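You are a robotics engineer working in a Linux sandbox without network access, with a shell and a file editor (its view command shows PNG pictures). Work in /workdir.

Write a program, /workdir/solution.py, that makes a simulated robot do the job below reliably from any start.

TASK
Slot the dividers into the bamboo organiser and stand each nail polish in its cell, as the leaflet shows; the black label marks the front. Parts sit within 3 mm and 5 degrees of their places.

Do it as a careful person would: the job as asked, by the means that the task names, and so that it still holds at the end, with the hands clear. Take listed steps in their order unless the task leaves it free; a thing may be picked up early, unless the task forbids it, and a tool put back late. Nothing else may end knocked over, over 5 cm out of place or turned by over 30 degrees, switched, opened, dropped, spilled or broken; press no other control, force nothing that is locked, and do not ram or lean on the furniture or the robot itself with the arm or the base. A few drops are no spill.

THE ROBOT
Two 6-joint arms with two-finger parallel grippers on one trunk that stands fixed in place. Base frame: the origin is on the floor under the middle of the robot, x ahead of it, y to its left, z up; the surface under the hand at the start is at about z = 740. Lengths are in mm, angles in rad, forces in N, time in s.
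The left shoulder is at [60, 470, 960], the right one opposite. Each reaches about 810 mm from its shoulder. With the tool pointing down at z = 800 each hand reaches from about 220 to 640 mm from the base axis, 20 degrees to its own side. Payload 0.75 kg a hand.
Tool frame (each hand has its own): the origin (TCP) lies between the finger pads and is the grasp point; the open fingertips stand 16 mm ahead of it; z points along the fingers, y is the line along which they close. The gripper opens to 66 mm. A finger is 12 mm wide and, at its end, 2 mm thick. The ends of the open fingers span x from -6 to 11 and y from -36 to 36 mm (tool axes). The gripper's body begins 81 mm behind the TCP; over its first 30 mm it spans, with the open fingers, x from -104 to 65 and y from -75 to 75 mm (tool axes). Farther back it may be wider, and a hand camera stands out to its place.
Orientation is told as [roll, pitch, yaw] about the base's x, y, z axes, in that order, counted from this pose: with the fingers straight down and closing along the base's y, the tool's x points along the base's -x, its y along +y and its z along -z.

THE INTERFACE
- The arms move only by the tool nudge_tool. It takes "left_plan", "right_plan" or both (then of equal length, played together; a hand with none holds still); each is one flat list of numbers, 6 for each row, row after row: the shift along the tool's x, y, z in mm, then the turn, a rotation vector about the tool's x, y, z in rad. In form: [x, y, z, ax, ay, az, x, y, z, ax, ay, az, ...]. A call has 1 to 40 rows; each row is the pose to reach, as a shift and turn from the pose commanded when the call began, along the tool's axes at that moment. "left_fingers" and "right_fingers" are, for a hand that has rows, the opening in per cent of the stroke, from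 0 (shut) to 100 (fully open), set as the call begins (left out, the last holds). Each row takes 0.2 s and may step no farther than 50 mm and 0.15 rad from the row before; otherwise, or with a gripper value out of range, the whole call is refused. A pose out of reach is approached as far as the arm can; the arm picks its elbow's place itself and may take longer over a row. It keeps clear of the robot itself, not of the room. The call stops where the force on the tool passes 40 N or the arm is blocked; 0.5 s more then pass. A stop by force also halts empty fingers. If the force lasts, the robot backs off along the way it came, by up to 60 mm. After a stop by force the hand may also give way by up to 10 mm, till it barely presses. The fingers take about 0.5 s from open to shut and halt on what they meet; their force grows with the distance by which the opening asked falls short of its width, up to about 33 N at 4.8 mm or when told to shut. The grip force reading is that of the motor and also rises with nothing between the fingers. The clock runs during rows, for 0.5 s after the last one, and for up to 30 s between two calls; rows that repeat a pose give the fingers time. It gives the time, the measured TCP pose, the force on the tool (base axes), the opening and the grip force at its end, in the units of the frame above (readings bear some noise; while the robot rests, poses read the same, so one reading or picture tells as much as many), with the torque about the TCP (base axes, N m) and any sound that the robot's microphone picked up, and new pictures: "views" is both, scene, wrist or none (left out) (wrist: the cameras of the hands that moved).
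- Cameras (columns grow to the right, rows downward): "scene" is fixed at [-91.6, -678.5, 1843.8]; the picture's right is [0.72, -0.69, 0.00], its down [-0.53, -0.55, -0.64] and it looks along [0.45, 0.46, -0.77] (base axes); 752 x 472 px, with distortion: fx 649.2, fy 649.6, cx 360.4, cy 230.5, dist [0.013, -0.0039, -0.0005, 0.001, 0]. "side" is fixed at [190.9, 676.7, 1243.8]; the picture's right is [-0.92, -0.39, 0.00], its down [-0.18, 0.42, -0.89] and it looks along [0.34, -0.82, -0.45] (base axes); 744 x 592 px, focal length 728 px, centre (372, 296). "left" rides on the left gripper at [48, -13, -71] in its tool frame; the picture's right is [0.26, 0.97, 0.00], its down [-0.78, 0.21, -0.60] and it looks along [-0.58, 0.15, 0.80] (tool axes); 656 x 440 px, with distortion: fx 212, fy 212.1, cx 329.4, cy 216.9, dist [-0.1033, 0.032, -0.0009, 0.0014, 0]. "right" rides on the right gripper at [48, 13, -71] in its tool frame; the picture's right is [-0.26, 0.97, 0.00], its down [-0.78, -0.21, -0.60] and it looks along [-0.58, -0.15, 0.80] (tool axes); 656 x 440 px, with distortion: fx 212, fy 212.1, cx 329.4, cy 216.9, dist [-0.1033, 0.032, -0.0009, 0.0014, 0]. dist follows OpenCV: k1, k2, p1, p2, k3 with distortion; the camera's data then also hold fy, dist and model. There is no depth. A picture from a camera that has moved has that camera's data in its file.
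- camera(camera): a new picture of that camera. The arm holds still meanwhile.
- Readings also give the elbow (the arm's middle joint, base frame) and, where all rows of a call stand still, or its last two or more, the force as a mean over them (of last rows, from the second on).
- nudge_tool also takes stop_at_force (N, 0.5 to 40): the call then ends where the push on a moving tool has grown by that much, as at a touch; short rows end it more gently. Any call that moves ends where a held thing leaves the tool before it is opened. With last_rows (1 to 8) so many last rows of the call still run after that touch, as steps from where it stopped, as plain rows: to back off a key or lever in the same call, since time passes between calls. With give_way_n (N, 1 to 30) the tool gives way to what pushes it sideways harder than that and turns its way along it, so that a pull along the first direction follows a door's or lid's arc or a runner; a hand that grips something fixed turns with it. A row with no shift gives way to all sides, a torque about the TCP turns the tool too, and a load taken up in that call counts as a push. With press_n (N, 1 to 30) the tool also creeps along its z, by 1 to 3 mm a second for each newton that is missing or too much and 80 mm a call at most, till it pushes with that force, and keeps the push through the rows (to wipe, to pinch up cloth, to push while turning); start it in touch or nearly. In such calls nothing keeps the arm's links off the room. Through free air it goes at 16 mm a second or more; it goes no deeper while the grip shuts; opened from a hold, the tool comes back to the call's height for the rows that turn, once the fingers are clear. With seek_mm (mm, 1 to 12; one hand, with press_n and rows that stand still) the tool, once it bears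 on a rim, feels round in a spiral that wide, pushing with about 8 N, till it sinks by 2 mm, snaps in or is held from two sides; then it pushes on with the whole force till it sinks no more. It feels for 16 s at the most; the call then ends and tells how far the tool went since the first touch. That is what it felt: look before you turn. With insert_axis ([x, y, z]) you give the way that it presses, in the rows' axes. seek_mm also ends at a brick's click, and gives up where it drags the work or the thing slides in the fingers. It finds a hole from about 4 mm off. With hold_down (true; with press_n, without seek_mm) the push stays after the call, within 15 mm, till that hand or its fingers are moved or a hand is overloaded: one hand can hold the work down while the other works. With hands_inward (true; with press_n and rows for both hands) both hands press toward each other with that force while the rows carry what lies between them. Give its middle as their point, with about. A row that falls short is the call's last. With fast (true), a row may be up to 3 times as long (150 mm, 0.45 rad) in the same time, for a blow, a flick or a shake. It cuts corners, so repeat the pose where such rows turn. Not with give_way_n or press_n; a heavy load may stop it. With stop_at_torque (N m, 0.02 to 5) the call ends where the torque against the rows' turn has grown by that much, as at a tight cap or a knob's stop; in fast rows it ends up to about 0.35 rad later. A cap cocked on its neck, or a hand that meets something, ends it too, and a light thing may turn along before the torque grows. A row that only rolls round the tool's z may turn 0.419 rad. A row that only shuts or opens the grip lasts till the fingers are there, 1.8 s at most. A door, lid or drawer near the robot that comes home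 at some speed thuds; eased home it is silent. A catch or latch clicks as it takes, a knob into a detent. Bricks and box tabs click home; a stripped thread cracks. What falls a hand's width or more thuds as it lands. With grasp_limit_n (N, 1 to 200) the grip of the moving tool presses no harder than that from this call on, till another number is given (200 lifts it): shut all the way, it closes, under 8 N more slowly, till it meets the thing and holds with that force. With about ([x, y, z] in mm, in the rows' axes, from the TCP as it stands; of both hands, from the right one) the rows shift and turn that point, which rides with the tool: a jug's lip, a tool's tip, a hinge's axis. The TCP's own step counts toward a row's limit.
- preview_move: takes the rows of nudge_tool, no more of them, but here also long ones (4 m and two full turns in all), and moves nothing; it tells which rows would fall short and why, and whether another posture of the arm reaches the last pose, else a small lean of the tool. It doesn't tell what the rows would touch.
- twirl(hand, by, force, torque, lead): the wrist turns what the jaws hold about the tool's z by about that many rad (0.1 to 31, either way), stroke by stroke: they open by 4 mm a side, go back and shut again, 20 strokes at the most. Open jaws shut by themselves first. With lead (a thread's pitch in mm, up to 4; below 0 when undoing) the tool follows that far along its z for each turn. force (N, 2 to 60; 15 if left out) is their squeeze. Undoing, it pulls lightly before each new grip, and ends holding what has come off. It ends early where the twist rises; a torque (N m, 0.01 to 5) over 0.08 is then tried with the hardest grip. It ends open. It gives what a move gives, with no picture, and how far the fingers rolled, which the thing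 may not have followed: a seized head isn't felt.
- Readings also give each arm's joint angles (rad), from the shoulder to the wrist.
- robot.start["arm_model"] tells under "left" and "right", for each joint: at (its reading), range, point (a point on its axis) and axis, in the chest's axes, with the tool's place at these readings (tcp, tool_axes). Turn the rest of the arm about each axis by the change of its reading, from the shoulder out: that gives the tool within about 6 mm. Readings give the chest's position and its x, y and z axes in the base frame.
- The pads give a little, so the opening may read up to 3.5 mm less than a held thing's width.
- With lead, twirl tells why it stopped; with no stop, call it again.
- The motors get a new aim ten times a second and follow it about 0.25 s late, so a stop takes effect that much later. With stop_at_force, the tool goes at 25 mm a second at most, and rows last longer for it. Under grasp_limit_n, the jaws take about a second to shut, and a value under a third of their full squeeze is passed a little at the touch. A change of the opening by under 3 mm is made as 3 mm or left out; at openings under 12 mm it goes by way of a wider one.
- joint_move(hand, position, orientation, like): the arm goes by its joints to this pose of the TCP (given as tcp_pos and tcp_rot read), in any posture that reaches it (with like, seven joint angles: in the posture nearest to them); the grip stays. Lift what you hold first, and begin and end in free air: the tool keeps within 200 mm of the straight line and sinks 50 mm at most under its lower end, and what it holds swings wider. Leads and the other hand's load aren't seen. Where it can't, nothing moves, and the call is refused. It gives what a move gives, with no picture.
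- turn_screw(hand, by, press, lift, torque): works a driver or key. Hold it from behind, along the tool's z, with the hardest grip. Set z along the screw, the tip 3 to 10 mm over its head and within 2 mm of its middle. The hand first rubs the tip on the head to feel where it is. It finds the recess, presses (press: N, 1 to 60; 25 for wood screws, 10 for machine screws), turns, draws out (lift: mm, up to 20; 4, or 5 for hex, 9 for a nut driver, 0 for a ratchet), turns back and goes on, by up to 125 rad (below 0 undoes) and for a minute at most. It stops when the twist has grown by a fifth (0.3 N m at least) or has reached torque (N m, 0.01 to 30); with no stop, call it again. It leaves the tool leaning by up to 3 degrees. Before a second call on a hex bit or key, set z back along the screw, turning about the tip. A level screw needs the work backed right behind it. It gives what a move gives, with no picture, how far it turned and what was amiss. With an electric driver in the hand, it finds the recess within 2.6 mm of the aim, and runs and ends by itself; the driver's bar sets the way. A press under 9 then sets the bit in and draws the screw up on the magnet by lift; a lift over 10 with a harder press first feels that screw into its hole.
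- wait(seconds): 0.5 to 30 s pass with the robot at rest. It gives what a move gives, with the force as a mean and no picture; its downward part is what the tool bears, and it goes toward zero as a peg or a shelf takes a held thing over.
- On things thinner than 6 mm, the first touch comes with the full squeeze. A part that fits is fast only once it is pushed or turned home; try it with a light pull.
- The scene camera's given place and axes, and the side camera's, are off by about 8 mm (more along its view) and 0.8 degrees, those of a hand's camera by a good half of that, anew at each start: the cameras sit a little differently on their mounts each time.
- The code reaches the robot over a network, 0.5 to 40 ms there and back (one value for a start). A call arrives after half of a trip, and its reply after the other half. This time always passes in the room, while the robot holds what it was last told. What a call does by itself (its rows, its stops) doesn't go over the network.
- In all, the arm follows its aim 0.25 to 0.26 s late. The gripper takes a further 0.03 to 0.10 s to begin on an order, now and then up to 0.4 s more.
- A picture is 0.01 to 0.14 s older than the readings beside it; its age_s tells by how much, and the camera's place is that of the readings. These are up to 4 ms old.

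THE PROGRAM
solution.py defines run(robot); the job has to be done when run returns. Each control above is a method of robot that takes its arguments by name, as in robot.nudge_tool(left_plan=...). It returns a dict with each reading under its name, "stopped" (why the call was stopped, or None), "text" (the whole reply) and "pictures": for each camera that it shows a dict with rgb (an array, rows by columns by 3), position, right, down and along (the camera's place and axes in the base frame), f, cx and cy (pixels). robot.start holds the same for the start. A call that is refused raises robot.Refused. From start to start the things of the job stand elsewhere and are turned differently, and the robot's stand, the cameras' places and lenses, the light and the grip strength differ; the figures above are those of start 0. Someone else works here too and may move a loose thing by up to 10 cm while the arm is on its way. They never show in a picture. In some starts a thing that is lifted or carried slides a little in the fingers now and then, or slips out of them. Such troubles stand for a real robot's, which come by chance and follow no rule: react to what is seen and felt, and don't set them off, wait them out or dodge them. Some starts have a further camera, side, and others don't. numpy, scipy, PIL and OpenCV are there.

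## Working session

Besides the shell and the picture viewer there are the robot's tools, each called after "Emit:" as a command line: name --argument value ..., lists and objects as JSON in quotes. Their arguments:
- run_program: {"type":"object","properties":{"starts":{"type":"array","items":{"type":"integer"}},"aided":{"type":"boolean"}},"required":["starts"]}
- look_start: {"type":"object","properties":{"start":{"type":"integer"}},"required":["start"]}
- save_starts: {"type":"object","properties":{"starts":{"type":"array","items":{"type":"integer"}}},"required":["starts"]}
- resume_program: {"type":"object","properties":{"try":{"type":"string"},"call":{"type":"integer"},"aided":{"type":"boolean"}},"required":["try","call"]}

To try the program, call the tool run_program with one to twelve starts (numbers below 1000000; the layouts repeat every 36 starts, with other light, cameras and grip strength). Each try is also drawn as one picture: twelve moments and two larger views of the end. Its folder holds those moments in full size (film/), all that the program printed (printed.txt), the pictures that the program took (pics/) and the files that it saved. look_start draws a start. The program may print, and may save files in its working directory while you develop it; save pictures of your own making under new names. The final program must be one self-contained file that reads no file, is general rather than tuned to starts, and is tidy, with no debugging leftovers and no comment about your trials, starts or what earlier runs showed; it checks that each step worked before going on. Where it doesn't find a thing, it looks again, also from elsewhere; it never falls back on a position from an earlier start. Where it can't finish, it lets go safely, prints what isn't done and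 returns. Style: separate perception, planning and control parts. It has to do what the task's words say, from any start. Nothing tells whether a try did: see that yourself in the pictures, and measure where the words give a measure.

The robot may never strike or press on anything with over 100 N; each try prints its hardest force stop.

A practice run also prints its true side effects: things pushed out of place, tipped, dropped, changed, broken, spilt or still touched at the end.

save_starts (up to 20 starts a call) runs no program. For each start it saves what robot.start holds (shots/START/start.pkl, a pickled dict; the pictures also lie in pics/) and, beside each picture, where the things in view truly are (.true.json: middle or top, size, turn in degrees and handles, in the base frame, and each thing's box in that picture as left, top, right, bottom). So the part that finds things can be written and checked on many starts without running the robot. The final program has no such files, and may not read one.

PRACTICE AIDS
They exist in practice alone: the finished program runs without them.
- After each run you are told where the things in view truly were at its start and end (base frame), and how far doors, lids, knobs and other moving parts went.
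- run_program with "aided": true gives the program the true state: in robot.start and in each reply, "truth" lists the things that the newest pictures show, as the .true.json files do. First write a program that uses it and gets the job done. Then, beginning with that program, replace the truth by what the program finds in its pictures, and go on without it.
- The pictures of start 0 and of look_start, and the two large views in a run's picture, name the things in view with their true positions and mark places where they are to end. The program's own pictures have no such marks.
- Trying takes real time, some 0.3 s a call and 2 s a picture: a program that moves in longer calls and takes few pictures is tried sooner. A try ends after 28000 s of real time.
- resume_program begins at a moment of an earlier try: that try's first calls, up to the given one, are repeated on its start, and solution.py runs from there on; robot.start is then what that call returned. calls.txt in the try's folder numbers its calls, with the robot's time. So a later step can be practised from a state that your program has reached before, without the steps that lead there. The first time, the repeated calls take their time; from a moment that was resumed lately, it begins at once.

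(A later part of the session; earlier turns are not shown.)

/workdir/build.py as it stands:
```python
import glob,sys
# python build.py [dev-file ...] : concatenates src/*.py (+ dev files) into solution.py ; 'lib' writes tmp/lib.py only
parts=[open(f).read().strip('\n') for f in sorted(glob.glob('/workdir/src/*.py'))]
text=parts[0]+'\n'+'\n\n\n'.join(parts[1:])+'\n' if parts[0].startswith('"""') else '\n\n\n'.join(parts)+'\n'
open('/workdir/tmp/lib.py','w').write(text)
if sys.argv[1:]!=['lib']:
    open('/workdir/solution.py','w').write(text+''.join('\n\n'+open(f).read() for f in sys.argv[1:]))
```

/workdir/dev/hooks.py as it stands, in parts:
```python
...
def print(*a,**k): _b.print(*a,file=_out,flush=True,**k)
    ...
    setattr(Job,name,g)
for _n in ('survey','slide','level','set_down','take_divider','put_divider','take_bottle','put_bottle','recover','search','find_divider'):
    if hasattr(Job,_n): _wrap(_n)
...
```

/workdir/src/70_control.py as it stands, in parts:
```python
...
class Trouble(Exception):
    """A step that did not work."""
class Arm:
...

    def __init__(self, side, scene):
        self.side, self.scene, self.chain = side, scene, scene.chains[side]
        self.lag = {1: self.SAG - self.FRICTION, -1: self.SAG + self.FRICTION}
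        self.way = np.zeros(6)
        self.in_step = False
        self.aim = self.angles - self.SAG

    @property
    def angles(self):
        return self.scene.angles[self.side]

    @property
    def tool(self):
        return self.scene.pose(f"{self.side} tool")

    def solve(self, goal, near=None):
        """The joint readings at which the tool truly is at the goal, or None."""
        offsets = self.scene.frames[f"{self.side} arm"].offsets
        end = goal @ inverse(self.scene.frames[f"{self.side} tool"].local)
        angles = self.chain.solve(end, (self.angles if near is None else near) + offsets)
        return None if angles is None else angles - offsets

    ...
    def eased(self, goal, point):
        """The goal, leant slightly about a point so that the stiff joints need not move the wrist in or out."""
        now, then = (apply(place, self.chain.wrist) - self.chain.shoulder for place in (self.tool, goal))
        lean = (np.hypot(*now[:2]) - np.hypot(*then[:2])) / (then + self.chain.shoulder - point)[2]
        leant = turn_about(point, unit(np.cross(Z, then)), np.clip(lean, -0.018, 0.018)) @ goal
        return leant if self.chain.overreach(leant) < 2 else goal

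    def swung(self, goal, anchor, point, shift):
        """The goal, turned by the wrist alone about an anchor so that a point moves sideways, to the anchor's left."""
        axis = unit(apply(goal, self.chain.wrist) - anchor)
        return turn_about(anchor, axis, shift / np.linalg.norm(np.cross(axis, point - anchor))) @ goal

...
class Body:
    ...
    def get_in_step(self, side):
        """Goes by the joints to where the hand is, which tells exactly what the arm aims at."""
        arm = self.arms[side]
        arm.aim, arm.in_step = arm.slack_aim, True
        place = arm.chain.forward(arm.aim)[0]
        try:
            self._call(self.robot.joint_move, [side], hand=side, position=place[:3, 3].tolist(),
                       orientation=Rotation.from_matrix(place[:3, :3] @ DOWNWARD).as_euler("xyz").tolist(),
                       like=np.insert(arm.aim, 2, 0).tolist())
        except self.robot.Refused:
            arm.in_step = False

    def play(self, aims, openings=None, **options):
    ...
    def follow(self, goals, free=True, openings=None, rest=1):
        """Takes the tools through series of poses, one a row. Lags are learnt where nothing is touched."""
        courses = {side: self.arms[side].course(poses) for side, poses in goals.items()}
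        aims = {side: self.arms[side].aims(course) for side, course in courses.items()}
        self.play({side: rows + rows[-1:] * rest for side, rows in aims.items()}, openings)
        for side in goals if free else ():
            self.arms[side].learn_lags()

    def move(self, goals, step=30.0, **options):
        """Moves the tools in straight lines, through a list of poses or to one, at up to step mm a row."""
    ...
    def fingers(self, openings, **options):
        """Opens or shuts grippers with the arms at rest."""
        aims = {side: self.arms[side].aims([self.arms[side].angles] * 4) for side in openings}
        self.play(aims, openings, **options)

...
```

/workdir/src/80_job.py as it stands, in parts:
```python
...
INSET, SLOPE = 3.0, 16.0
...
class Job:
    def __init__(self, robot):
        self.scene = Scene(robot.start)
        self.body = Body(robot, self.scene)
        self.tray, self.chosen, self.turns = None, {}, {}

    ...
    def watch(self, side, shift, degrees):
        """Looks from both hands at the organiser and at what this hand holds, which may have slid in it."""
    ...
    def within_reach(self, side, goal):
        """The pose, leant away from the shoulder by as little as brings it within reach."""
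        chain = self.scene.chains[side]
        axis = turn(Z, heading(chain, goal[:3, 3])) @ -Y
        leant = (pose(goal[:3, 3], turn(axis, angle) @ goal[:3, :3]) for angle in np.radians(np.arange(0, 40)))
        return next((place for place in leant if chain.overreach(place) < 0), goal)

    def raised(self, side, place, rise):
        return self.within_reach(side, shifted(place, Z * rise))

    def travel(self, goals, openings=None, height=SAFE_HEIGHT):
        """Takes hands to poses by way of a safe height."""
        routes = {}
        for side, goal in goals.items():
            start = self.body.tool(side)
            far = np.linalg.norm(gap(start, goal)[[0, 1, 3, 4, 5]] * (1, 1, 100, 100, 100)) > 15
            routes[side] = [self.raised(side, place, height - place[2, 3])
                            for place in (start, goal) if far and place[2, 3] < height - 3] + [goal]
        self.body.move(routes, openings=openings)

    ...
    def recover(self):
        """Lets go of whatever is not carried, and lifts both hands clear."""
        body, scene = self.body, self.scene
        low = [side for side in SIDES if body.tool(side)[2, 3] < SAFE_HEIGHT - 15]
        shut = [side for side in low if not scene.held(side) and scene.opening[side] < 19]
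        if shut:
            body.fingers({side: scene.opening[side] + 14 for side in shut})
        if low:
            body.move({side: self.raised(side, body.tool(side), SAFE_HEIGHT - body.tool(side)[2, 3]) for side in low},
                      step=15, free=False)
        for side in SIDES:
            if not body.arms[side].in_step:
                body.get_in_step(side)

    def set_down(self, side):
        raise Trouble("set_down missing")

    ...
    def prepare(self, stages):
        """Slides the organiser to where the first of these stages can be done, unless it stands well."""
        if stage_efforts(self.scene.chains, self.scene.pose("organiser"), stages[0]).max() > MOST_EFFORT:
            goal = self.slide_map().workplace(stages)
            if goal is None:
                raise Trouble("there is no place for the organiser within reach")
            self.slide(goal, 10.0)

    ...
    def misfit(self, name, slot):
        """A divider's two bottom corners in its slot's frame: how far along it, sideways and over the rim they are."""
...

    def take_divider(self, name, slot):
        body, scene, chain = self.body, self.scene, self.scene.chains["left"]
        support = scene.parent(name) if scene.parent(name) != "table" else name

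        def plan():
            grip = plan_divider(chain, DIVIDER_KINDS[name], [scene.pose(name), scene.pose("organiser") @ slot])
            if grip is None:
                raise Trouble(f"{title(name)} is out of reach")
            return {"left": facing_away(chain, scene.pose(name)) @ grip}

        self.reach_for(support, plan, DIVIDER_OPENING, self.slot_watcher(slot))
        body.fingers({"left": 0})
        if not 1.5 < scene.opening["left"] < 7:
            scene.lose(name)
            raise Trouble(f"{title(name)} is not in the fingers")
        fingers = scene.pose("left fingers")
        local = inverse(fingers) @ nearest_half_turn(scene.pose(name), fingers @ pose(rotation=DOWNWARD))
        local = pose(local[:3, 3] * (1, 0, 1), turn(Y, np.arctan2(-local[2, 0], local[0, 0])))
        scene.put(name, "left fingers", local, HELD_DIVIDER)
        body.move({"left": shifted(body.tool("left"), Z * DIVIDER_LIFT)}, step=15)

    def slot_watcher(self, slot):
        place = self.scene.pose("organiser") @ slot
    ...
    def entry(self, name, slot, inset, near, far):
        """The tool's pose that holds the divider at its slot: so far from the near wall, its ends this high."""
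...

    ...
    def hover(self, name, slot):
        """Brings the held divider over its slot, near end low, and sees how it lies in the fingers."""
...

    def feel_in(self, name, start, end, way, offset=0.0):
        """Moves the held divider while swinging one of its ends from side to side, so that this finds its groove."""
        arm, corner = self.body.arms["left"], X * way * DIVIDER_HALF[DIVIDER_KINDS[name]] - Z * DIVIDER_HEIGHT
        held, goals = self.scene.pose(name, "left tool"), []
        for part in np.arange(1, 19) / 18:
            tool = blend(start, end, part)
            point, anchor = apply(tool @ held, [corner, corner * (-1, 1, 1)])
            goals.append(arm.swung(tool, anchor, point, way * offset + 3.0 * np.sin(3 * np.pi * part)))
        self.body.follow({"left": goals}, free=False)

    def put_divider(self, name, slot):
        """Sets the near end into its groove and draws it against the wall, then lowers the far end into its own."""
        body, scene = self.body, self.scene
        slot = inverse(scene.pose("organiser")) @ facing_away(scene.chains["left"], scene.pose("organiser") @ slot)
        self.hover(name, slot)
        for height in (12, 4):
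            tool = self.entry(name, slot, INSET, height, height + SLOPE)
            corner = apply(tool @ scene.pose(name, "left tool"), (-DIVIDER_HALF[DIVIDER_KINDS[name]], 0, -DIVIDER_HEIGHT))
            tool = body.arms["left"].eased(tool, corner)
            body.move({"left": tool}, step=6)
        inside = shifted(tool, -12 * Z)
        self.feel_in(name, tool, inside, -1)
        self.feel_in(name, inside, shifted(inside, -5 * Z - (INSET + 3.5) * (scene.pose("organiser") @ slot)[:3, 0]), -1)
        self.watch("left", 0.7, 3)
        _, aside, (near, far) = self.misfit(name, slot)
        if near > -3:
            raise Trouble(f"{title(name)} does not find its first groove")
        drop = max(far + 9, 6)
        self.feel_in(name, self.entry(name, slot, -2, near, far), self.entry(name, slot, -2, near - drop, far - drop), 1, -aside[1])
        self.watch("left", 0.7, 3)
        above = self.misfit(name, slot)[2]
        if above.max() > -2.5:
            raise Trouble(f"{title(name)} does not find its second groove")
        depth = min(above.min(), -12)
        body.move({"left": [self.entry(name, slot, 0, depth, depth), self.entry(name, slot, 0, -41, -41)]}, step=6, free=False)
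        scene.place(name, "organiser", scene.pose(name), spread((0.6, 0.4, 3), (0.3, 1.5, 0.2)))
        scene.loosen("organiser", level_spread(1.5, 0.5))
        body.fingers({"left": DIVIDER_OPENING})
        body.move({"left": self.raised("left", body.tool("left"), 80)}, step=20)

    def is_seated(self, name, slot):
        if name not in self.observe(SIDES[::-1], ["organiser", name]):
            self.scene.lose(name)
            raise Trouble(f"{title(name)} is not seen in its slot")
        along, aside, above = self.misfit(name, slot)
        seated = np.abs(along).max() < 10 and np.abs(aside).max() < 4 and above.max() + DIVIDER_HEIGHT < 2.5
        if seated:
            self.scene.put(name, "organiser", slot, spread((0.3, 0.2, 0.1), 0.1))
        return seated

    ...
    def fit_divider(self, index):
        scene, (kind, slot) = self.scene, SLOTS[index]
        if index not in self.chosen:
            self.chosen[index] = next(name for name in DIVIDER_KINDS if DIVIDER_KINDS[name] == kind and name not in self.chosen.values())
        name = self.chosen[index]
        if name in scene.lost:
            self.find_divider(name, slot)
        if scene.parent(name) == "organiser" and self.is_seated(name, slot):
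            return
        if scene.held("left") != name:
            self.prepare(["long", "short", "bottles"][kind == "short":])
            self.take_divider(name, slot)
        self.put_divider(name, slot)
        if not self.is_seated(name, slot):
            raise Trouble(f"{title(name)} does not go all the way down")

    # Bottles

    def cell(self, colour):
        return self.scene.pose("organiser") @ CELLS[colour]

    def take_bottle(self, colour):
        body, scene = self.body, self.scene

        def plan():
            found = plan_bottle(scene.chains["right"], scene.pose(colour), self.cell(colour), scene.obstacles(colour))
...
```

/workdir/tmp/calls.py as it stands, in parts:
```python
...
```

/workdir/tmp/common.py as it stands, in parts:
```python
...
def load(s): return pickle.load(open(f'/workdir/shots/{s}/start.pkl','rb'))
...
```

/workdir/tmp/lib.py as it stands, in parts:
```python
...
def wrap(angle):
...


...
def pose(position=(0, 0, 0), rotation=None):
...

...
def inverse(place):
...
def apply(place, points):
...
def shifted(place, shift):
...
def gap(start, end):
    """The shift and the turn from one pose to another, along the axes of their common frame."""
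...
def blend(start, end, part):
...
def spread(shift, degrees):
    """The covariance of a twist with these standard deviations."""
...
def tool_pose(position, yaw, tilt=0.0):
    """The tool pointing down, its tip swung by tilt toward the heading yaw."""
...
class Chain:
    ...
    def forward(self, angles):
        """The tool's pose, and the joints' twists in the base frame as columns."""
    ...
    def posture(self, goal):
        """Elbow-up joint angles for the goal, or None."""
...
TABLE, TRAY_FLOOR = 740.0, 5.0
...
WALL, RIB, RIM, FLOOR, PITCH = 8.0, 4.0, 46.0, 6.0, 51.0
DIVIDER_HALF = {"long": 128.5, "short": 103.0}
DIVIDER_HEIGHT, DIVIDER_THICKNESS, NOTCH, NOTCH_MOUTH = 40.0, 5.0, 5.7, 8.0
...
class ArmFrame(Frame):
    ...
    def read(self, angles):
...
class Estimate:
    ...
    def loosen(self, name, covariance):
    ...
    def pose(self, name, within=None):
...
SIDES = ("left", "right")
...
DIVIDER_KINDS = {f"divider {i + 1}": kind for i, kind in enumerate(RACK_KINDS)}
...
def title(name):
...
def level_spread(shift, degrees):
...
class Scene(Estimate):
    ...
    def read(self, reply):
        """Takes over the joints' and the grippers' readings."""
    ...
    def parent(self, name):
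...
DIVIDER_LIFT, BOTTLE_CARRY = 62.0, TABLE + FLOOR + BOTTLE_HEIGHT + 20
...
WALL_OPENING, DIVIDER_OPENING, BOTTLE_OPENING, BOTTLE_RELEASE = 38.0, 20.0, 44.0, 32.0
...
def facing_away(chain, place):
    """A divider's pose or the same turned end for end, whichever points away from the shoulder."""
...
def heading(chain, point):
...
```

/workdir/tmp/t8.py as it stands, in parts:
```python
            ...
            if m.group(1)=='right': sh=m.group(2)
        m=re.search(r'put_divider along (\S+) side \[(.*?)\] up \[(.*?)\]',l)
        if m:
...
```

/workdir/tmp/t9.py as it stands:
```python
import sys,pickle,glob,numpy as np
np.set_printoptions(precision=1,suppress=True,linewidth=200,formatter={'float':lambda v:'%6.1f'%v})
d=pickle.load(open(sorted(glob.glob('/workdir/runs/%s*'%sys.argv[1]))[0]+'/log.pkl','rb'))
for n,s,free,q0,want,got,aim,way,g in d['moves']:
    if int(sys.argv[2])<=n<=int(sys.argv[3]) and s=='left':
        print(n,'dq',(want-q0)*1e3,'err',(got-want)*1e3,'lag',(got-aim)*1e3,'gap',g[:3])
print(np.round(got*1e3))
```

```bash
cd /workdir && sed -i "s/m=re.search(r'put_divider along/m=re.search(r'(?:put_divider|hover|is_seated) +along/" tmp/t8.py && python tmp/t8.py 022_start36 022_start62 022_start45 022_start53 | sed 's/  */ /g' | cut -c1-200; grep -h "level" runs/022_*/dbg.txt
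```

```text
022_start36 
[44] L2 | 0.83 a 4.9 -0.5 s-1.0,-1.5 u 24, 45 | 0.81 a 0.4 -1.2 s 0.0, 0.4 u-13, 6 | 0.88 a 1.1 -1.1 s-0.6,-0.5 u-24, -6 | a 7.2 s 1.4, 0.5 u-35,-22 !way | a 7.2 s 1.4, 0.5 u-34,-22
[72] L2 | 0.82 a -1.3 +0.8 s 0.3,-1.0 u 23, 37 | 0.85 a 3.6 -0.1 s-1.7, 0.2 u -7, 15 | 0.79 a 2.5 +0.5 s-0.3, 0.0 u-27, -1 !second
[86] L2 | 0.91 a 4.1 +0.6 s 1.6, 0.6 u 25, 41 | 0.87 a -0.2 +0.1 s-0.3, 0.0 u -9, 9 | 0.86 a 1.2 +0.0 s 0.1, 3.0 u-24, -0 !second
[100] L2 | 0.89 a 3.2 +0.3 s-1.0,-2.1 u 21, 39 | 0.84 a -0.7 +0.1 s-1.2,-0.6 u -8, 10 | 0.84 a 1.8 -0.1 s-0.2, 2.9 u-27, 0 !second
[114] L2 | 0.92 a 3.2 +1.1 s 1.4,-0.9 u 22, 40 | 0.89 a -0.3 +0.5 s-1.0, 0.6 u-10, 12 | 0.93 a 1.0 +0.4 s-0.1,-1.2 u-24, -0 !second
[128] L2 | 0.90 a 2.7 +0.2 s-0.1,-1.1 u 22, 39 | 0.91 a -0.1 +0.2 s-0.7,-0.4 u-10, 13 | 0.94 a -0.4 +0.2 s-0.1,-0.1 u-22,-15 | a -0.3 s 0.6, 0.8 u-40,-40
[154] L4 | 0.90 a 3.7 -1.3 s-0.9,-0.5 u 17, 35 | 0.94 a 0.3 -0.3 s-1.0,-1.6 u -8, 10 | 0.96 a -0.3 -0.7 s-0.2, 0.1 u-16,-14 | a -0.4 s 0.4,-0.2 u-40,-39
[180] L6 | 0.80 a 4.4 -0.0 s-0.0,-1.1 u 24, 42 | 0.76 a 0.2 -0.1 s-0.4,-1.4 u-10, 10 | 0.73 a -0.1 -0.4 s-0.5,-0.6 u-16,-16 | a 0.3 s-0.3,-0.8 u-40,-40
[220] S1 | 0.74 a 2.5 +0.8 s-0.1,-2.1 u 26, 43 | 0.67 a 0.2 +1.2 s 1.0, 1.4 u-13, 4 | 0.68 a 0.9 +1.7 s 0.3,-1.6 u-24, -6 | a -0.0 s-0.5,-0.9 u-40,-39
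[246] S3 | 0.71 a 2.4 +0.1 s-0.6, 0.2 u 24, 41 | 0.86 a 0.0 +1.2 s 1.1, 8.2 u-15, 3 | 0.88 a 0.8 +1.0 s 0.4,-10.8 u-21, 1 !second
[260] S3 | 0.68 a 3.8 -0.1 s 0.7, 0.1 u 24, 39 | 0.88 a 0.2 -0.2 s 0.8, 1.5 u-13, 4 | 0.84 a 0.8 +0.3 s 0.3,-1.4 u-23, -6 | a -0.3 s 0.1,-0.4 u-40,-39
[286] S5 | 0.66 a 3.9 -0.5 s 0.9, 1.5 u 24, 37 | 0.86 a 1.6 -0.7 s-0.1, 4.3 u-15, 2 | 0.91 a 0.5 +0.3 s-0.1,-2.4 u-21,-13 | a 0.4 s-0.3,-0.4 u-40,-39
[312] S7 | 0.85 a 4.8 +0.1 s 0.4, 1.2 u 22, 38 | 0.87 a 0.8 +0.3 s 0.5, 1.9 u-11, 7 | 0.87 a 1.6 +0.6 s 0.8,-0.9 u-26, -7 | a 0.4 s-1.0,-1.0 u-40,-40
022_start62 
[41] L2 | 0.85 a 5.8 -0.2 s 0.4,-0.9 u 26, 47 | 0.88 a 1.0 -1.0 s-1.3,-0.4 u -9, 11 | 0.98 a 1.0 -0.9 s-0.2,-0.9 u-17,-20 | a 0.5 s-0.2,-0.7 u-39,-39
[67] L4 | 0.84 a 2.8 +0.5 s 1.1, 1.7 u 22, 40 | 0.88 a -0.0 +0.1 s-1.1,-0.9 u -7, 9 | 0.88 a -0.1 -0.2 s-0.2, 0.2 u-13,-17 | a -0.2 s-0.7,-0.7 u-40,-40
[93] L6 | 0.78 a 2.3 +0.3 s 1.8, 0.7 u 18, 35 | 0.80 a 0.5 +0.8 s 0.8,-0.3 u -9, 9 | 0.80 a -0.3 -0.3 s-0.2,-0.2 u-15,-15 | a 0.4 s-0.2, 0.1 u-40,-40
[148] S1 | 0.80 a 5.6 +0.3 s 1.8,-1.4 u 26, 42 | 0.88 a 0.9 +0.2 s 0.2,-1.5 u -9, 7 | 0.84 a 0.3 +0.1 s 0.8,-1.8 u-15,-15 | a 0.6 s 0.3,-0.5 u-40,-39
[174] S3 | 0.86 a 5.5 +0.3 s 0.7, 0.4 u 25, 45 | 0.83 a 1.8 -0.3 s 1.0, 1.9 u-11, 16 | 0.84 a 0.7 -0.9 s 0.7,-1.2 u-19,-21 | a 0.9 s-0.2,-0.5 u-40,-39
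[200] S5 | 0.86 a 2.3 -0.3 s-0.6,-2.1 u 22, 40 | 0.84 a 1.0 +0.3 s 0.2,-1.7 u-11, 14 | 0.82 a 0.5 -1.4 s-0.2,-0.4 u-15,-18 | a 0.9 s-0.1,-0.6 u-40,-40
[226] S7 | 0.77 a 0.4 -0.1 s-0.4,-2.0 u 23, 40 | 0.74 a 0.4 -0.3 s 0.6, 0.4 u-13, 9 | 0.69 a -1.0 -0.3 s-0.0,-1.3 u-20,-19 | a 4.6 s-0.1,-0.1 u-36,-29 !way | a 4.6 s-0.0,-0.1 u-36,-29 | a 4.5 s 0.0,-0
022_start45 
[41] L2 | 0.84 a 4.2 -0.3 s-1.1,-1.7 u 19, 38 | 0.87 a 0.0 +0.4 s-0.5, 1.0 u -9, 11 | 0.92 a 0.3 +0.6 s 0.0,-0.9 u-21,-10 | a 1.0 s-0.1,-0.3 u-38,-37 !way | a 0.9 s-0.1,-0.4 u-38,-37
[70] L2 | 0.79 a 1.4 -0.3 s 0.4,-0.0 u 19, 36 | 0.88 a 0.0 +0.4 s-0.8,-2.3 u -8, 13 | 0.89 a 0.2 +0.4 s-0.0, 1.0 u-22, -8 | a 0.0 s-0.1, 0.0 u-39,-40
[96] L4 | 0.69 a 2.8 -0.5 s 1.5, 0.3 u 22, 40 | 0.74 a 0.1 +0.0 s 0.7, 3.5 u-12, 11 | 0.89 a 2.0 +0.0 s-0.4,-6.9 u-27, 1 !second
[110] L4 | 0.78 a 0.5 +0.7 s-0.3, 0.2 u 20, 34 | 0.77 a -0.3 +1.2 s 0.4,-2.6 u-10, 8 | 0.81 a -0.3 +1.0 s-0.2,-0.5 u-21, -8 | a -0.3 s-0.2,-0.7 u-40,-38
[136] L6 | 0.76 a 3.4 -0.0 s 1.2, 1.3 u 22, 41 | 0.91 a 0.6 -0.5 s 1.1, 0.3 u-12, 10 | 0.96 a 0.0 +1.1 s 0.1,-0.6 u-23,-13 | a -0.2 s-0.5,-1.0 u-40,-40
[176] S1 | 0.65 a 2.1 -2.1 s 0.4,-1.0 u 25, 37 | 0.75 a 1.3 -0.9 s-1.1,-0.9 u-10, 12 | 0.71 a 0.2 +0.5 s 0.0, 0.7 u-21,-16 | a 0.3 s 0.3, 0.5 u-41,-39
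[202] S3 | 0.61 a 5.8 -0.7 s 0.1,-0.3 u 24, 41 | 0.66 a 1.4 -0.9 s-0.8, 0.0 u -8, 9 | 0.68 a 1.8 +0.3 s-1.0, 1.0 u-21, 1 !second
[216] S3 | 0.60 a 4.2 -1.1 s-1.7,-2.3 u 27, 37 | 0.67 a 2.3 -1.1 s-0.2, 2.2 u-11, 8 | 0.68 a 2.3 -0.6 s-0.3,-3.6 u-19, 0 !second
[230] S3 | 0.62 a 3.6 -1.6 s 0.9, 1.5 u 24, 39 | 0.72 a 0.2 +0.4 s-1.0,-1.1 u -8, 8 | 0.63 a 1.4 +0.1 s-1.1, 2.7 u-20, 1 !second
[244] S3 | 0.54 a 4.3 +1.6 s-0.3,-0.9 u 26, 40 | 0.70 a -0.4 +1.1 s-1.2, 0.4 u-10, 4 | 0.62 a -0.4 +0.4 s-0.2, 0.1 u-18, -8 | a -0.6 s-0.3, 0.2 u-40,-39
[270] S5 | 0.65 a 2.9 -0.8 s-0.6,-1.1 u 22, 37 | 0.73 a 1.2 -0.2 s-0.4, 1.4 u-10, 11 | 0.68 a 0.2 +0.6 s-0.1,-0.2 u-21,-13 | a 0.0 s-0.2,-0.0 u-40,-39
[296] S7 | 0.60 a 2.5 -0.0 s-0.3,-3.0 u 23, 40 | 0.60 a 0.6 +0.2 s-0.3, 0.3 u-11, 11 | 0.53 a 0.7 +0.6 s 0.0,-0.5 u-23, -8 | a 1.1 s-0.0,-0.5 u-40,-38
022_start53 
[27] L2 | 0.78 a 4.0 -0.0 s-1.4,-0.8 u 20, 39 | 0.81 a -0.3 +0.2 s-1.6,-2.8 u-11, 6 | 0.78 a -0.8 +0.8 s-1.7,-1.1 u-19,-16 | a 1.8 s 1.5, 1.5 u-39,-39
[53] L4 | 0.77 a 4.1 +0.4 s-0.9,-2.8 u 20, 38 | 0.80 a -0.1 -0.2 s-0.5, 3.8 u -9, 13 | 0.77 a 2.5 -0.3 s-0.4,-1.5 u-29, -1 !second
[67] L4 | 0.79 a 1.8 -0.0 s 0.1,-2.6 u 22, 37 | 0.80 a -0.1 -0.4 s-0.6, 1.3 u-11, 7 | 0.75 a 0.3 -0.0 s 0.3,-1.0 u-22, -9 | a 1.0 s-0.0,-0.2 u-40,-40
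[93] L6 | 0.79 a 3.0 +0.2 s 0.8,-1.5 u 22, 39 | 0.78 a -0.3 -0.2 s 0.2, 0.3 u -8, 5 | 0.77 a 0.3 +0.4 s-0.1,-0.5 u-19, -7 | a 0.0 s-0.2,-0.5 u-40,-40
[119] S1 | 0.80 a 4.6 -0.4 s 0.3,-0.9 u 24, 43 | 0.71 a 0.8 -1.4 s-0.4,-1.9 u -8, 11 | 0.92 a 0.6 +0.7 s-0.3,-0.3 u-21,-10 | a 1.4 s 0.5, 0.0 u-40,-39
[145] S3 | 0.71 a 4.8 +0.1 s-2.2,-3.3 u 24, 42 | 0.90 a 0.9 +0.1 s-1.0, 0.5 u-10, 9 | 0.86 a 1.0 +0.4 s-0.3,-0.5 u-23, -8 | a -0.5 s-0.1, 0.0 u-40,-40
[171] S5 | 0.69 a 4.9 -1.3 s-0.7,-0.9 u 24, 41 | 0.91 a 1.1 -0.1 s-0.7, 1.1 u-12, 8 | 0.90 a -0.3 +1.5 s-0.2,-0.5 u-20,-15 | a 0.3 s-0.2,-0.1 u-40,-40
[197] S7 | 0.79 a 4.2 +0.6 s-1.7,-1.2 u 23, 41 | 0.87 a 1.1 +0.6 s 0.4, 3.6 u-14, 6 | 0.85 a 0.9 +0.1 s 0.2,-1.4 u-21, -7 | a 0.3 s 0.1, 0.2 u-40,-40
```

```bash
cd /workdir && python tmp/calls.py 022_start62 234 243 | cut -c1-150; python tmp/t9.py 022_start62 238 240; python tmp/calls.py 022_start36 52 61 | cut -c1-150;  python tmp/t9.py 022_start36 55 58; python tmp/calls.py 022_start45 52 57 | cut -c1-150;python tmp/t9.py 022_start45 52 55; sed -n '/^\[44\]/,/^\[72\]/p' runs/022_start36/dbg.txt | grep "div2" | cut -c1-130
```

```text
234 nudge 19 rows {} t 421.9 [286.2, -150.0, 803.4] [0.019, -0.534, -1.109] F [7.7, -20.9, -5.8] w 4.0 g 22.2  []
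235 camera right
236 camera left
237 nudge 19 rows {} t 426.7 [284.2, -148.9, 787.7] [0.023, -0.546, -1.117] F [2.4, -7.2, 5.3] w 4.0 g 22.3  []
238 camera right
239 camera left
240 nudge 10 rows {} t 429.7 [286.5, -152.9, 773.5] [0.021, -0.562, -1.109] F [-1.0, 0.1, 8.1] w 4.0 g 22.3  []
241 nudge 4 rows {'left_fingers': 30.3} t 431.0 [286.3, -152.1, 771.3] [0.023, -0.557, -1.107] F [-6.3, 20.3, 3.7] w 20.0 g 0.1  []
242 nudge 9 rows {} t 433.4 [285.7, -152.0, 847.8] [0.021, -0.552, -1.106] F [-0.3, 2.4, -7.1] w 20.0 g 0.2  []
243 camera right
240 dq [   0.8   46.8  -17.3  -16.3  -24.5   19.9] err [  -0.4   -8.7   -2.4   -1.6   -7.3    6.1] lag [  -2.4    2.9    7.6   -2.7    4.2    2.6] gap [   1.4   -3.2    7.5]
[1253.0  871.0  944.0 -140.0  787.0  223.0]
52 nudge 19 rows {} t 92.2 [387.8, -37.4, 811.2] [-0.079, -0.437, -0.996] F [12.6, -18.9, -5.8] w 3.9 g 33.8  []
53 camera right
54 camera left
55 nudge 19 rows {} t 97.2 [388.3, -38.2, 799.6] [-0.082, -0.449, -0.993] F [2.1, -4.0, 4.1] w 3.9 g 33.1  []
56 camera right
57 camera left
58 nudge 13 rows {} t 100.8 [391.8, -43.8, 785.5] [-0.077, -0.398, -1.007] F [-11.4, 15.9, 12.4] w 3.9 g 32.6  []
59 nudge 4 rows {'left_fingers': 30.3} t 102.1 [393.3, -44.2, 781.7] [-0.071, -0.402, -1.011] F [2.5, -3.7, 1.9] w 19.9 g 0.2  []
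60 nudge 9 rows {} t 104.5 [394.2, -43.8, 861.3] [-0.066, -0.402, -1.024] F [1.8, -3.7, -6.5] w 19.9 g 0.1  []
61 camera right
55 dq [  -2.4   18.7   18.4   15.9  -35.4  -18.0] err [   1.6   -0.8   -5.1   -2.1   -8.1    4.0] lag [   2.2    8.4   -4.6   -2.3    4.1    7.0] gap [   1.4   -3.0    3.0]
58 dq [   1.2   85.9  -93.0  -17.8   77.9   16.4] err [   0.2  -14.2  -12.9   -2.9    7.1   -2.4] lag [   1.9   -4.9    6.2   -3.1   19.3    0.5] gap [   3.3   -4.4   12.4]
[ 470.0  533.0 1543.0 -154.0  909.0  536.0]
52 nudge 19 rows {} t 91.2 [390.5, -27.6, 796.0] [-0.003, -0.335, -1.082] F [-3.0, 4.1, 3.9] w 4.2 g 31.1  []
53 camera right
54 camera left
55 nudge 11 rows {} t 94.4 [391.8, -29.1, 773.6] [0.0, -0.297, -1.081] F [2.6, -4.6, 4.7] w 4.2 g 30.9  []
56 nudge 4 rows {'left_fingers': 30.3} t 95.7 [391.4, -28.8, 773.0] [-0.002, -0.297, -1.081] F [-2.0, 2.1, 2.6] w 20.0 g 0.1  []
57 nudge 9 rows {} t 98.1 [392.3, -29.6, 853.8] [0.0, -0.293, -1.082] F [0.1, 0.0, -7.3] w 20.0 g 0.0  []
52 dq [  -0.3   27.0   22.2    8.1  -48.6  -17.0] err [  -1.8   -5.4    0.8    4.3   -0.9   -3.0] lag [  -0.3    4.0   -0.3    0.6    4.1   -1.9] gap [   0.9   -0.5    3.2]
55 dq [   1.5   73.2  -61.9  -10.5   32.2   12.0] err [   0.8   -5.9    2.2   -2.0   -3.4    1.0] lag [  -0.2    3.6    1.1   -5.7    1.6    2.1] gap [   0.6   -0.9    3.2]
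[ 573.0  376.0 1154.0 -166.0 1409.0  607.0]
   [47] right: div2 0.83/135 s0.8 | div2 true-est [ 0.8  1.  -0.8] tilt 4
   [48] left : div2 0.97/130 s2.2 | div2 true-est [ 0.7  0.5 -0.1] tilt 4
   [53] right: div2 0.81/128 s0.9 | div2 true-est [ 0.2  1.4 -1.1] tilt 4
   [54] left : div2 0.98/125 s2.0 | div2 true-est [ 0.2  1.2 -0.4] tilt 4
   [56] right: div2 0.88/122 s1.1 | div2 true-est [ 0.6  1.2 -0.7] tilt 4
   [57] left : div2 0.94/124 s1.7 | div2 true-est [ 0.6  1.1 -0. ] tilt 4
   [61] right: orgr 0.85/604 s2.9 div2 0.78/166 s1.0 | div2 true-est [-2.9  4.4 -0.3] tilt 3
   [62] left : orgr 0.85/558 s3.2 div2 0.89/155 s1.4 | div2 true-est [-2.7  4.5 -0.5] tilt 3
   [63] right: orgr 0.89/584 s0.6 div2 0.77/165 s0.3 | div2 true-est [-2.7  4.5 -0.5] tilt 3
   [64] left : orgr 0.68/557 s2.9 div2 0.88/155 s1.4 | div2 true-est [-2.7  4.6 -0.5] tilt 3
```

```bash
cd /workdir && python - <<'EOF'
import pickle,numpy as np
d=pickle.load(open('runs/022_start36/log.pkl','rb'))
for i in range(520,550):
    k,kw,o=d['log'][i-1]
    if k!='camera': print(i,o['left_tcp_pos'],o['left_tcp_rot'],o['left_joint angles'])
print(d['start']['arm_model']['left']['range'])
EOF
```

```text
520 [323.4, 136.4, 858.0] [-0.05, -0.682, 0.166] [1.19, 0.34, 0.0, 2.005, 2.185, -0.831, -1.119]
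521 [324.3, 134.0, 841.9] [-0.059, -0.684, 0.173] [1.19, 0.386, 0.0, 2.005, 2.143, -0.805, -1.059]
524 [327.0, 136.2, 809.7] [-0.052, -0.693, 0.169] [1.185, 0.469, 0.0, 2.014, 2.056, -0.761, -0.948]
527 [328.7, 135.5, 791.4] [-0.055, -0.705, 0.175] [1.187, 0.525, 0.0, 2.009, 1.993, -0.747, -0.866]
528 [328.8, 135.9, 781.7] [-0.042, -0.707, 0.161] [1.189, 0.553, 0.0, 2.005, 1.972, -0.744, -0.846]
529 [329.0, 136.1, 781.4] [-0.044, -0.709, 0.165] [1.189, 0.555, 0.0, 2.004, 1.972, -0.747, -0.841]
530 [485.4, 11.5, 778.1] [-0.051, -0.682, 0.146] [1.0, 1.016, 0.0, 1.018, 2.361, -0.902, -1.576]
531 [516.8, 4.4, 777.6] [-0.059, -0.675, 0.143] [0.958, 1.117, 0.0, 0.812, 2.429, -0.944, -1.71]
532 [518.0, 5.7, 776.3] [-0.063, -0.674, 0.155] [0.955, 1.121, 0.0, 0.806, 2.431, -0.948, -1.705]
533 [514.6, 7.4, 832.8] [-0.044, -0.656, 0.149] [0.956, 1.021, 0.0, 0.801, 2.491, -1.047, -1.796]
536 [406.7, 1.8, 843.9] [-0.026, -0.365, 0.11] [1.04, 0.817, 0.0, 1.063, 2.784, -1.108, -1.861]
539 [409.4, 0.1, 808.6] [-0.039, -0.375, 0.112] [1.04, 0.871, 0.0, 1.087, 2.759, -1.021, -1.824]
542 [409.9, 1.8, 790.0] [-0.035, -0.375, 0.11] [1.038, 0.899, 0.0, 1.1, 2.749, -0.986, -1.808]
543 [410.4, 2.2, 781.4] [-0.033, -0.382, 0.117] [1.04, 0.915, 0.0, 1.101, 2.735, -0.976, -1.787]
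544 [410.1, 2.0, 781.0] [-0.031, -0.382, 0.115] [1.04, 0.915, 0.0, 1.101, 2.735, -0.974, -1.787]
545 [456.8, -1.0, 780.9] [-0.031, -0.369, 0.121] [0.97, 1.04, 0.0, 0.846, 2.789, -1.077, -1.918]
546 [458.8, -0.1, 779.3] [-0.028, -0.371, 0.112] [0.967, 1.044, 0.0, 0.845, 2.786, -1.073, -1.927]
547 [456.7, -2.0, 846.2] [-0.026, -0.361, 0.096] [0.969, 0.955, 0.0, 0.789, 2.82, -1.21, -1.998]
[[-3.05433, 3.05433], [-1.81514, 1.22173], [0.0, 0.0], [0.03491, 3.10669], [-3.05433, 3.05433], [-1.8326, 2.19911], [-3.05433, 3.05433]]
```

```bash
cd /workdir && python - <<'EOF'
import pickle,numpy as np,glob
for r in sorted(glob.glob('runs/02[12]_*')):
    d=pickle.load(open(r+'/log.pkl','rb'))
    for s in ('left','right'):
        q=np.array([[i+1]+o[s+'_joint angles'] for i,(k,kw,o) in enumerate(d['log']) if k!='camera'])
        print(r[5:],s,'pitch min %.2f at %d'%(q[:,6].min(),q[q[:,6].argmin(),0]),'roll4 %.1f..%.1f'%(q[:,5].min(),q[:,5].max()),'roll6 %.1f..%.1f'%(q[:,7].min(),q[:,7].max()),end=' | ')
    print()
d=pickle.load(open('runs/022_start36/log.pkl','rb'))
for i in range(514,521):
    k,kw,o=d['log'][i-1]
    if k!='camera': print(i,o['left_tcp_pos'],o['left_tcp_rot'],o['left_joint angles'])
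EOF
```

```text
021_start0 left pitch min 0.59 at 61 roll4 -0.6..0.2 roll6 -0.2..2.1 | 021_start0 right pitch min 0.50 at 19 roll4 -0.3..1.0 roll6 -2.1..1.3 | 
021_start2 left pitch min 0.61 at 240 roll4 -0.4..1.1 roll6 -2.2..1.3 | 021_start2 right pitch min 0.47 at 364 roll4 -1.1..1.0 roll6 -2.1..2.0 | 
021_start26 left pitch min 0.48 at 132 roll4 -0.9..0.2 roll6 -0.6..2.2 | 021_start26 right pitch min 0.47 at 16 roll4 -0.4..0.9 roll6 -2.2..2.3 | 
021_start5 left pitch min 0.36 at 225 roll4 -0.6..1.0 roll6 -2.1..1.2 | 021_start5 right pitch min 0.48 at 368 roll4 -0.3..1.1 roll6 -2.2..1.6 | 
021_start6 left pitch min 0.46 at 196 roll4 -0.6..1.0 roll6 -2.1..1.4 | 021_start6 right pitch min 0.47 at 314 roll4 -0.4..1.0 roll6 -2.1..1.5 | 
022_start36 left pitch min -1.21 at 547 roll4 -0.6..2.8 roll6 -2.1..2.1 | 022_start36 right pitch min 0.42 at 452 roll4 -0.3..1.2 roll6 -2.1..1.3 | 
022_start45 left pitch min 0.40 at 465 roll4 -0.7..1.1 roll6 -2.0..1.9 | 022_start45 right pitch min 0.32 at 415 roll4 -0.4..1.2 roll6 -2.2..1.8 | 
022_start53 left pitch min 0.32 at 196 roll4 -0.7..1.1 roll6 -2.0..1.3 | 022_start53 right pitch min 0.41 at 332 roll4 -0.2..1.0 roll6 -2.2..1.5 | 
022_start62 left pitch min 0.39 at 214 roll4 -0.9..0.2 roll6 -0.4..2.2 | 022_start62 right pitch min 0.50 at 28 roll4 -0.4..1.2 roll6 -2.4..2.3 | 
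514 [355.3, 140.8, 975.2] [-0.075, -1.009, -1.762] [0.452, 0.227, 0.0, 1.897, 1.147, 1.157, -1.937]
515 [355.3, 140.8, 975.1] [-0.075, -1.009, -1.762] [0.452, 0.227, 0.0, 1.897, 1.147, 1.157, -1.937]
516 [355.3, 140.8, 975.1] [-0.077, -1.009, -1.763] [0.452, 0.227, 0.0, 1.897, 1.147, 1.157, -1.937]
517 [355.4, 140.8, 974.9] [-0.077, -1.009, -1.763] [0.452, 0.229, 0.0, 1.897, 1.147, 1.157, -1.937]
520 [323.4, 136.4, 858.0] [-0.05, -0.682, 0.166] [1.19, 0.34, 0.0, 2.005, 2.185, -0.831, -1.119]
```

```bash
cd /workdir && python - <<'EOF'
p='src/80_job.py'; s=open(p).read()
a=s.index('    def feel_in('); b=s.index('    def is_seated(')
s=s[:a]+'''    def feel_in(self, name, start, end, way, swing, swings, offset=0.0):
        """Moves the held divider while swinging one of its ends from side to side, so that this finds its groove."""
        arm, corner = self.body.arms["left"], X * way * DIVIDER_HALF[DIVIDER_KINDS[name]] - Z * DIVIDER_HEIGHT
        held, goals = self.scene.pose(name, "left tool"), []
        for part in np.linspace(0, 1, 6 * swings + 1)[1:]:
            tool = blend(start, end, part)
            point, anchor = apply(tool @ held, [corner, corner * (-1, 1, 1)])
            goals.append(arm.swung(tool, anchor, point, way * offset + swing * np.sin(swings * np.pi * part)))
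        self.body.follow({"left": goals}, free=False)

    def enter_near_groove(self, name, slot):
        """Sets the near end into its groove and draws it against the wall."""
        for height in (12, 4):
            tool = self.entry(name, slot, INSET, height, height + SLOPE)
            corner = apply(tool @ self.scene.pose(name, "left tool"), (-DIVIDER_HALF[DIVIDER_KINDS[name]], 0, -DIVIDER_HEIGHT))
            tool = self.body.arms["left"].eased(tool, corner)
            self.body.move({"left": tool}, step=6)
        inside, along = shifted(tool, -12 * Z), (self.scene.pose("organiser") @ slot)[:3, 0]
        self.feel_in(name, tool, inside, -1, 3.0, 3)
        self.feel_in(name, inside, shifted(inside, -4 * Z - (INSET + 2.5) * along), -1, 1.5, 2)
        self.watch("left", 0.7, 3)
        if self.misfit(name, slot)[2, 0] > -3:
            raise Trouble(f"{title(name)} does not find its first groove")

    def enter_far_groove(self, name, slot):
        """Lowers the far end, the near one staying against the wall."""
        near, far = np.minimum(self.misfit(name, slot)[2], (-7, 4))
        start, end = self.entry(name, slot, -1.5, near, far), self.entry(name, slot, -4, near, min(far - 6, -10))
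        self.body.move({"left": start}, step=5, free=False)
        self.feel_in(name, start, end, 1, 3.0, 5, -self.misfit(name, slot)[1, 1])
        self.watch("left", 0.7, 3)
        if self.misfit(name, slot)[2].max() > -2.5:
            raise Trouble(f"{title(name)} does not find its second groove")

    def push_home(self, name, slot):
        """Levels the divider in its grooves and pushes it down, the harder the more it sticks; then lets go."""
        body, scene = self.body, self.scene
        depth, floor = min(self.misfit(name, slot)[2].min(), -12), -DIVIDER_HEIGHT
        body.move({"left": [self.entry(name, slot, -1, z, z) for z in (depth, floor - 4)]}, step=6, free=False)
        for beyond in (12, 22):
            if self.misfit(name, slot)[2].mean() > floor + 1:
                body.move({"left": self.raised("left", self.entry(name, slot, -1, floor, floor), -beyond)}, step=6, free=False)
        scene.place(name, "organiser", scene.pose(name), spread((0.6, 0.4, 3), (0.3, 1.5, 0.2)))
        scene.loosen("organiser", level_spread(1.5, 0.5))
        body.fingers({"left": DIVIDER_OPENING})
        body.move({"left": self.raised("left", body.tool("left"), 80)}, step=20)

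'''+s[b:]
s=s.replace('''        body.move({"left": shifted(body.tool("left"), Z * DIVIDER_LIFT)}, step=15)

''','''
''')
a=s.index('        if scene.held("left") != name:\n            self.prepare(["long"'); b=s.index('    # Bottles')
s=s[:a]+'''        if scene.held("left") != name:
            self.prepare(["long", "short", "bottles"][kind == "short":])
        slot = inverse(scene.pose("organiser")) @ facing_away(scene.chains["left"], scene.pose("organiser") @ slot)
        started = scene.parent(name) == "organiser" and name not in self.pushed and self.is_in_grooves(name, slot)
        if scene.held("left") != name:
            self.take_divider(name, slot)
        if started:
            self.pushed.add(name)
        else:
            self.pushed.discard(name)
            self.put_divider(name, slot)
        self.push_home(name, slot)
        if not self.is_seated(name, slot):
            raise Trouble(f"{title(name)} does not go all the way down")

'''+s[b:]
s=s.replace('''    def push_home(self, name, slot):''','''    def put_divider(self, name, slot):
        if self.body.tool("left")[2, 3] < TABLE + RIM + 40:
            self.body.move({"left": self.raised("left", self.body.tool("left"), DIVIDER_LIFT)}, step=15)
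        self.hover(name, slot)
        self.enter_near_groove(name, slot)
        self.enter_far_groove(name, slot)

    def push_home(self, name, slot):''')
s=s.replace('''    def is_seated(self, name, slot):''','''    def is_in_grooves(self, name, slot):
        along, aside, above = self.misfit(name, slot)
        return np.abs(along).max() < 10 and np.abs(aside).max() < 4 and above.max() < -5

    def is_seated(self, name, slot):''')
s=s.replace('''        along, aside, above = self.misfit(name, slot)
        seated = np.abs(along).max() < 10 and np.abs(aside).max() < 4 and above.max() + DIVIDER_HEIGHT < 2.5
''','''        seated = self.is_in_grooves(name, slot) and self.misfit(name, slot)[2].max() + DIVIDER_HEIGHT < 2.5
''')
s=s.replace("self.tray, self.chosen, self.turns = None, {}, {}","self.tray, self.chosen, self.turns, self.pushed = None, {}, {}, set()")
s=s.replace('''        """Takes hands to poses by way of a safe height."""
''','''        """Takes hands to poses by way of a safe height. An empty hand that turns far points down on the way."""
''')
s=s.replace('''            routes[side] = [self.raised(side, place, height - place[2, 3])
                            for place in (start, goal) if far and place[2, 3] < height - 3] + [goal]
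''','''            rising, sinking = ([self.raised(side, place, height - place[2, 3])] * (far and place[2, 3] < height - 3) for place in (start, goal))
            middle = np.maximum((start[:3, 3] + goal[:3, 3]) / 2, (-np.inf, -np.inf, height))
            turning = not self.scene.held(side) and np.linalg.norm(gap(start, goal)[3:]) > 1.4
            neutral = self.within_reach(side, tool_pose(middle, heading(self.scene.chains[side], middle), 0.1))
            routes[side] = rising + [neutral] * turning + sinking + [goal]
''').replace("* (far and place[2, 3] < height - 3)","* int(far and place[2, 3] < height - 3)").replace("[neutral] * turning","[neutral] * int(turning)")
s=s.replace('''        for side in SIDES:
            if not body.arms[side].in_step:
                body.get_in_step(side)
''','''        for side in SIDES:
            if body.arms[side].flipped:
                body.move({side: self.raised(side, body.tool(side), TABLE + 280 - body.tool(side)[2, 3])})
            if body.arms[side].flipped or not body.arms[side].in_step:
                body.get_in_step(side)
''')
open(p,'w').write(s)
p='src/70_control.py'; s=open(p).read()
s=s.replace('''    def solve(self, goal, near=None):''','''    @property
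    def flipped(self):
        """Whether the wrist has rolled over into its other, cramped posture."""
        return abs(self.angles[3]) > 1.9

    def solve(self, goal, near=None):''')
s=s.replace('''        """Goes by the joints to where the hand is, which tells exactly what the arm aims at."""
        arm = self.arms[side]
        arm.aim, arm.in_step = arm.slack_aim, True
        place = arm.chain.forward(arm.aim)[0]
''','''        """Goes by the joints to where the hand is, which tells exactly what the arm aims at, and rights its wrist."""
        arm = self.arms[side]
        arm.aim, arm.in_step = arm.slack_aim, True
        place = arm.chain.forward(arm.aim)[0]
        if arm.flipped:
            arm.aim = np.r_[arm.aim[:3], wrap(arm.aim[3] + np.pi), -arm.aim[4], wrap(arm.aim[5] + np.pi)]
''')
s=s.replace('''        except self.robot.Refused:
            arm.in_step = False
''','''        except self.robot.Refused:
            arm.aim, arm.in_step = arm.slack_aim, False
''')
open(p,'w').write(s)
EOF
sed -i "s/'level','set_down',/'level','set_down','push_home',/" dev/hooks.py; sed -i "s/(?:put_divider|hover|is_seated) +along/(?:hover|enter_near_groove|enter_far_groove|is_seated) +along/" tmp/t8.py; python build.py dev/hooks.py; sed -n '/def fit_divider/,/# Bottles/p' src/80_job.py
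```

```text
    def fit_divider(self, index):
        scene, (kind, slot) = self.scene, SLOTS[index]
        if index not in self.chosen:
            self.chosen[index] = next(name for name in DIVIDER_KINDS if DIVIDER_KINDS[name] == kind and name not in self.chosen.values())
        name = self.chosen[index]
        if name in scene.lost:
            self.find_divider(name, slot)
        if scene.parent(name) == "organiser" and self.is_seated(name, slot):
            return
        if scene.held("left") != name:
            self.prepare(["long", "short", "bottles"][kind == "short":])
        slot = inverse(scene.pose("organiser")) @ facing_away(scene.chains["left"], scene.pose("organiser") @ slot)
        started = scene.parent(name) == "organiser" and name not in self.pushed and self.is_in_grooves(name, slot)
        if scene.held("left") != name:
            self.take_divider(name, slot)
        if started:
            self.pushed.add(name)
        else:
            self.pushed.discard(name)
            self.put_divider(name, slot)
        self.push_home(name, slot)
        if not self.is_seated(name, slot):
            raise Trouble(f"{title(name)} does not go all the way down")

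    # Bottles
```

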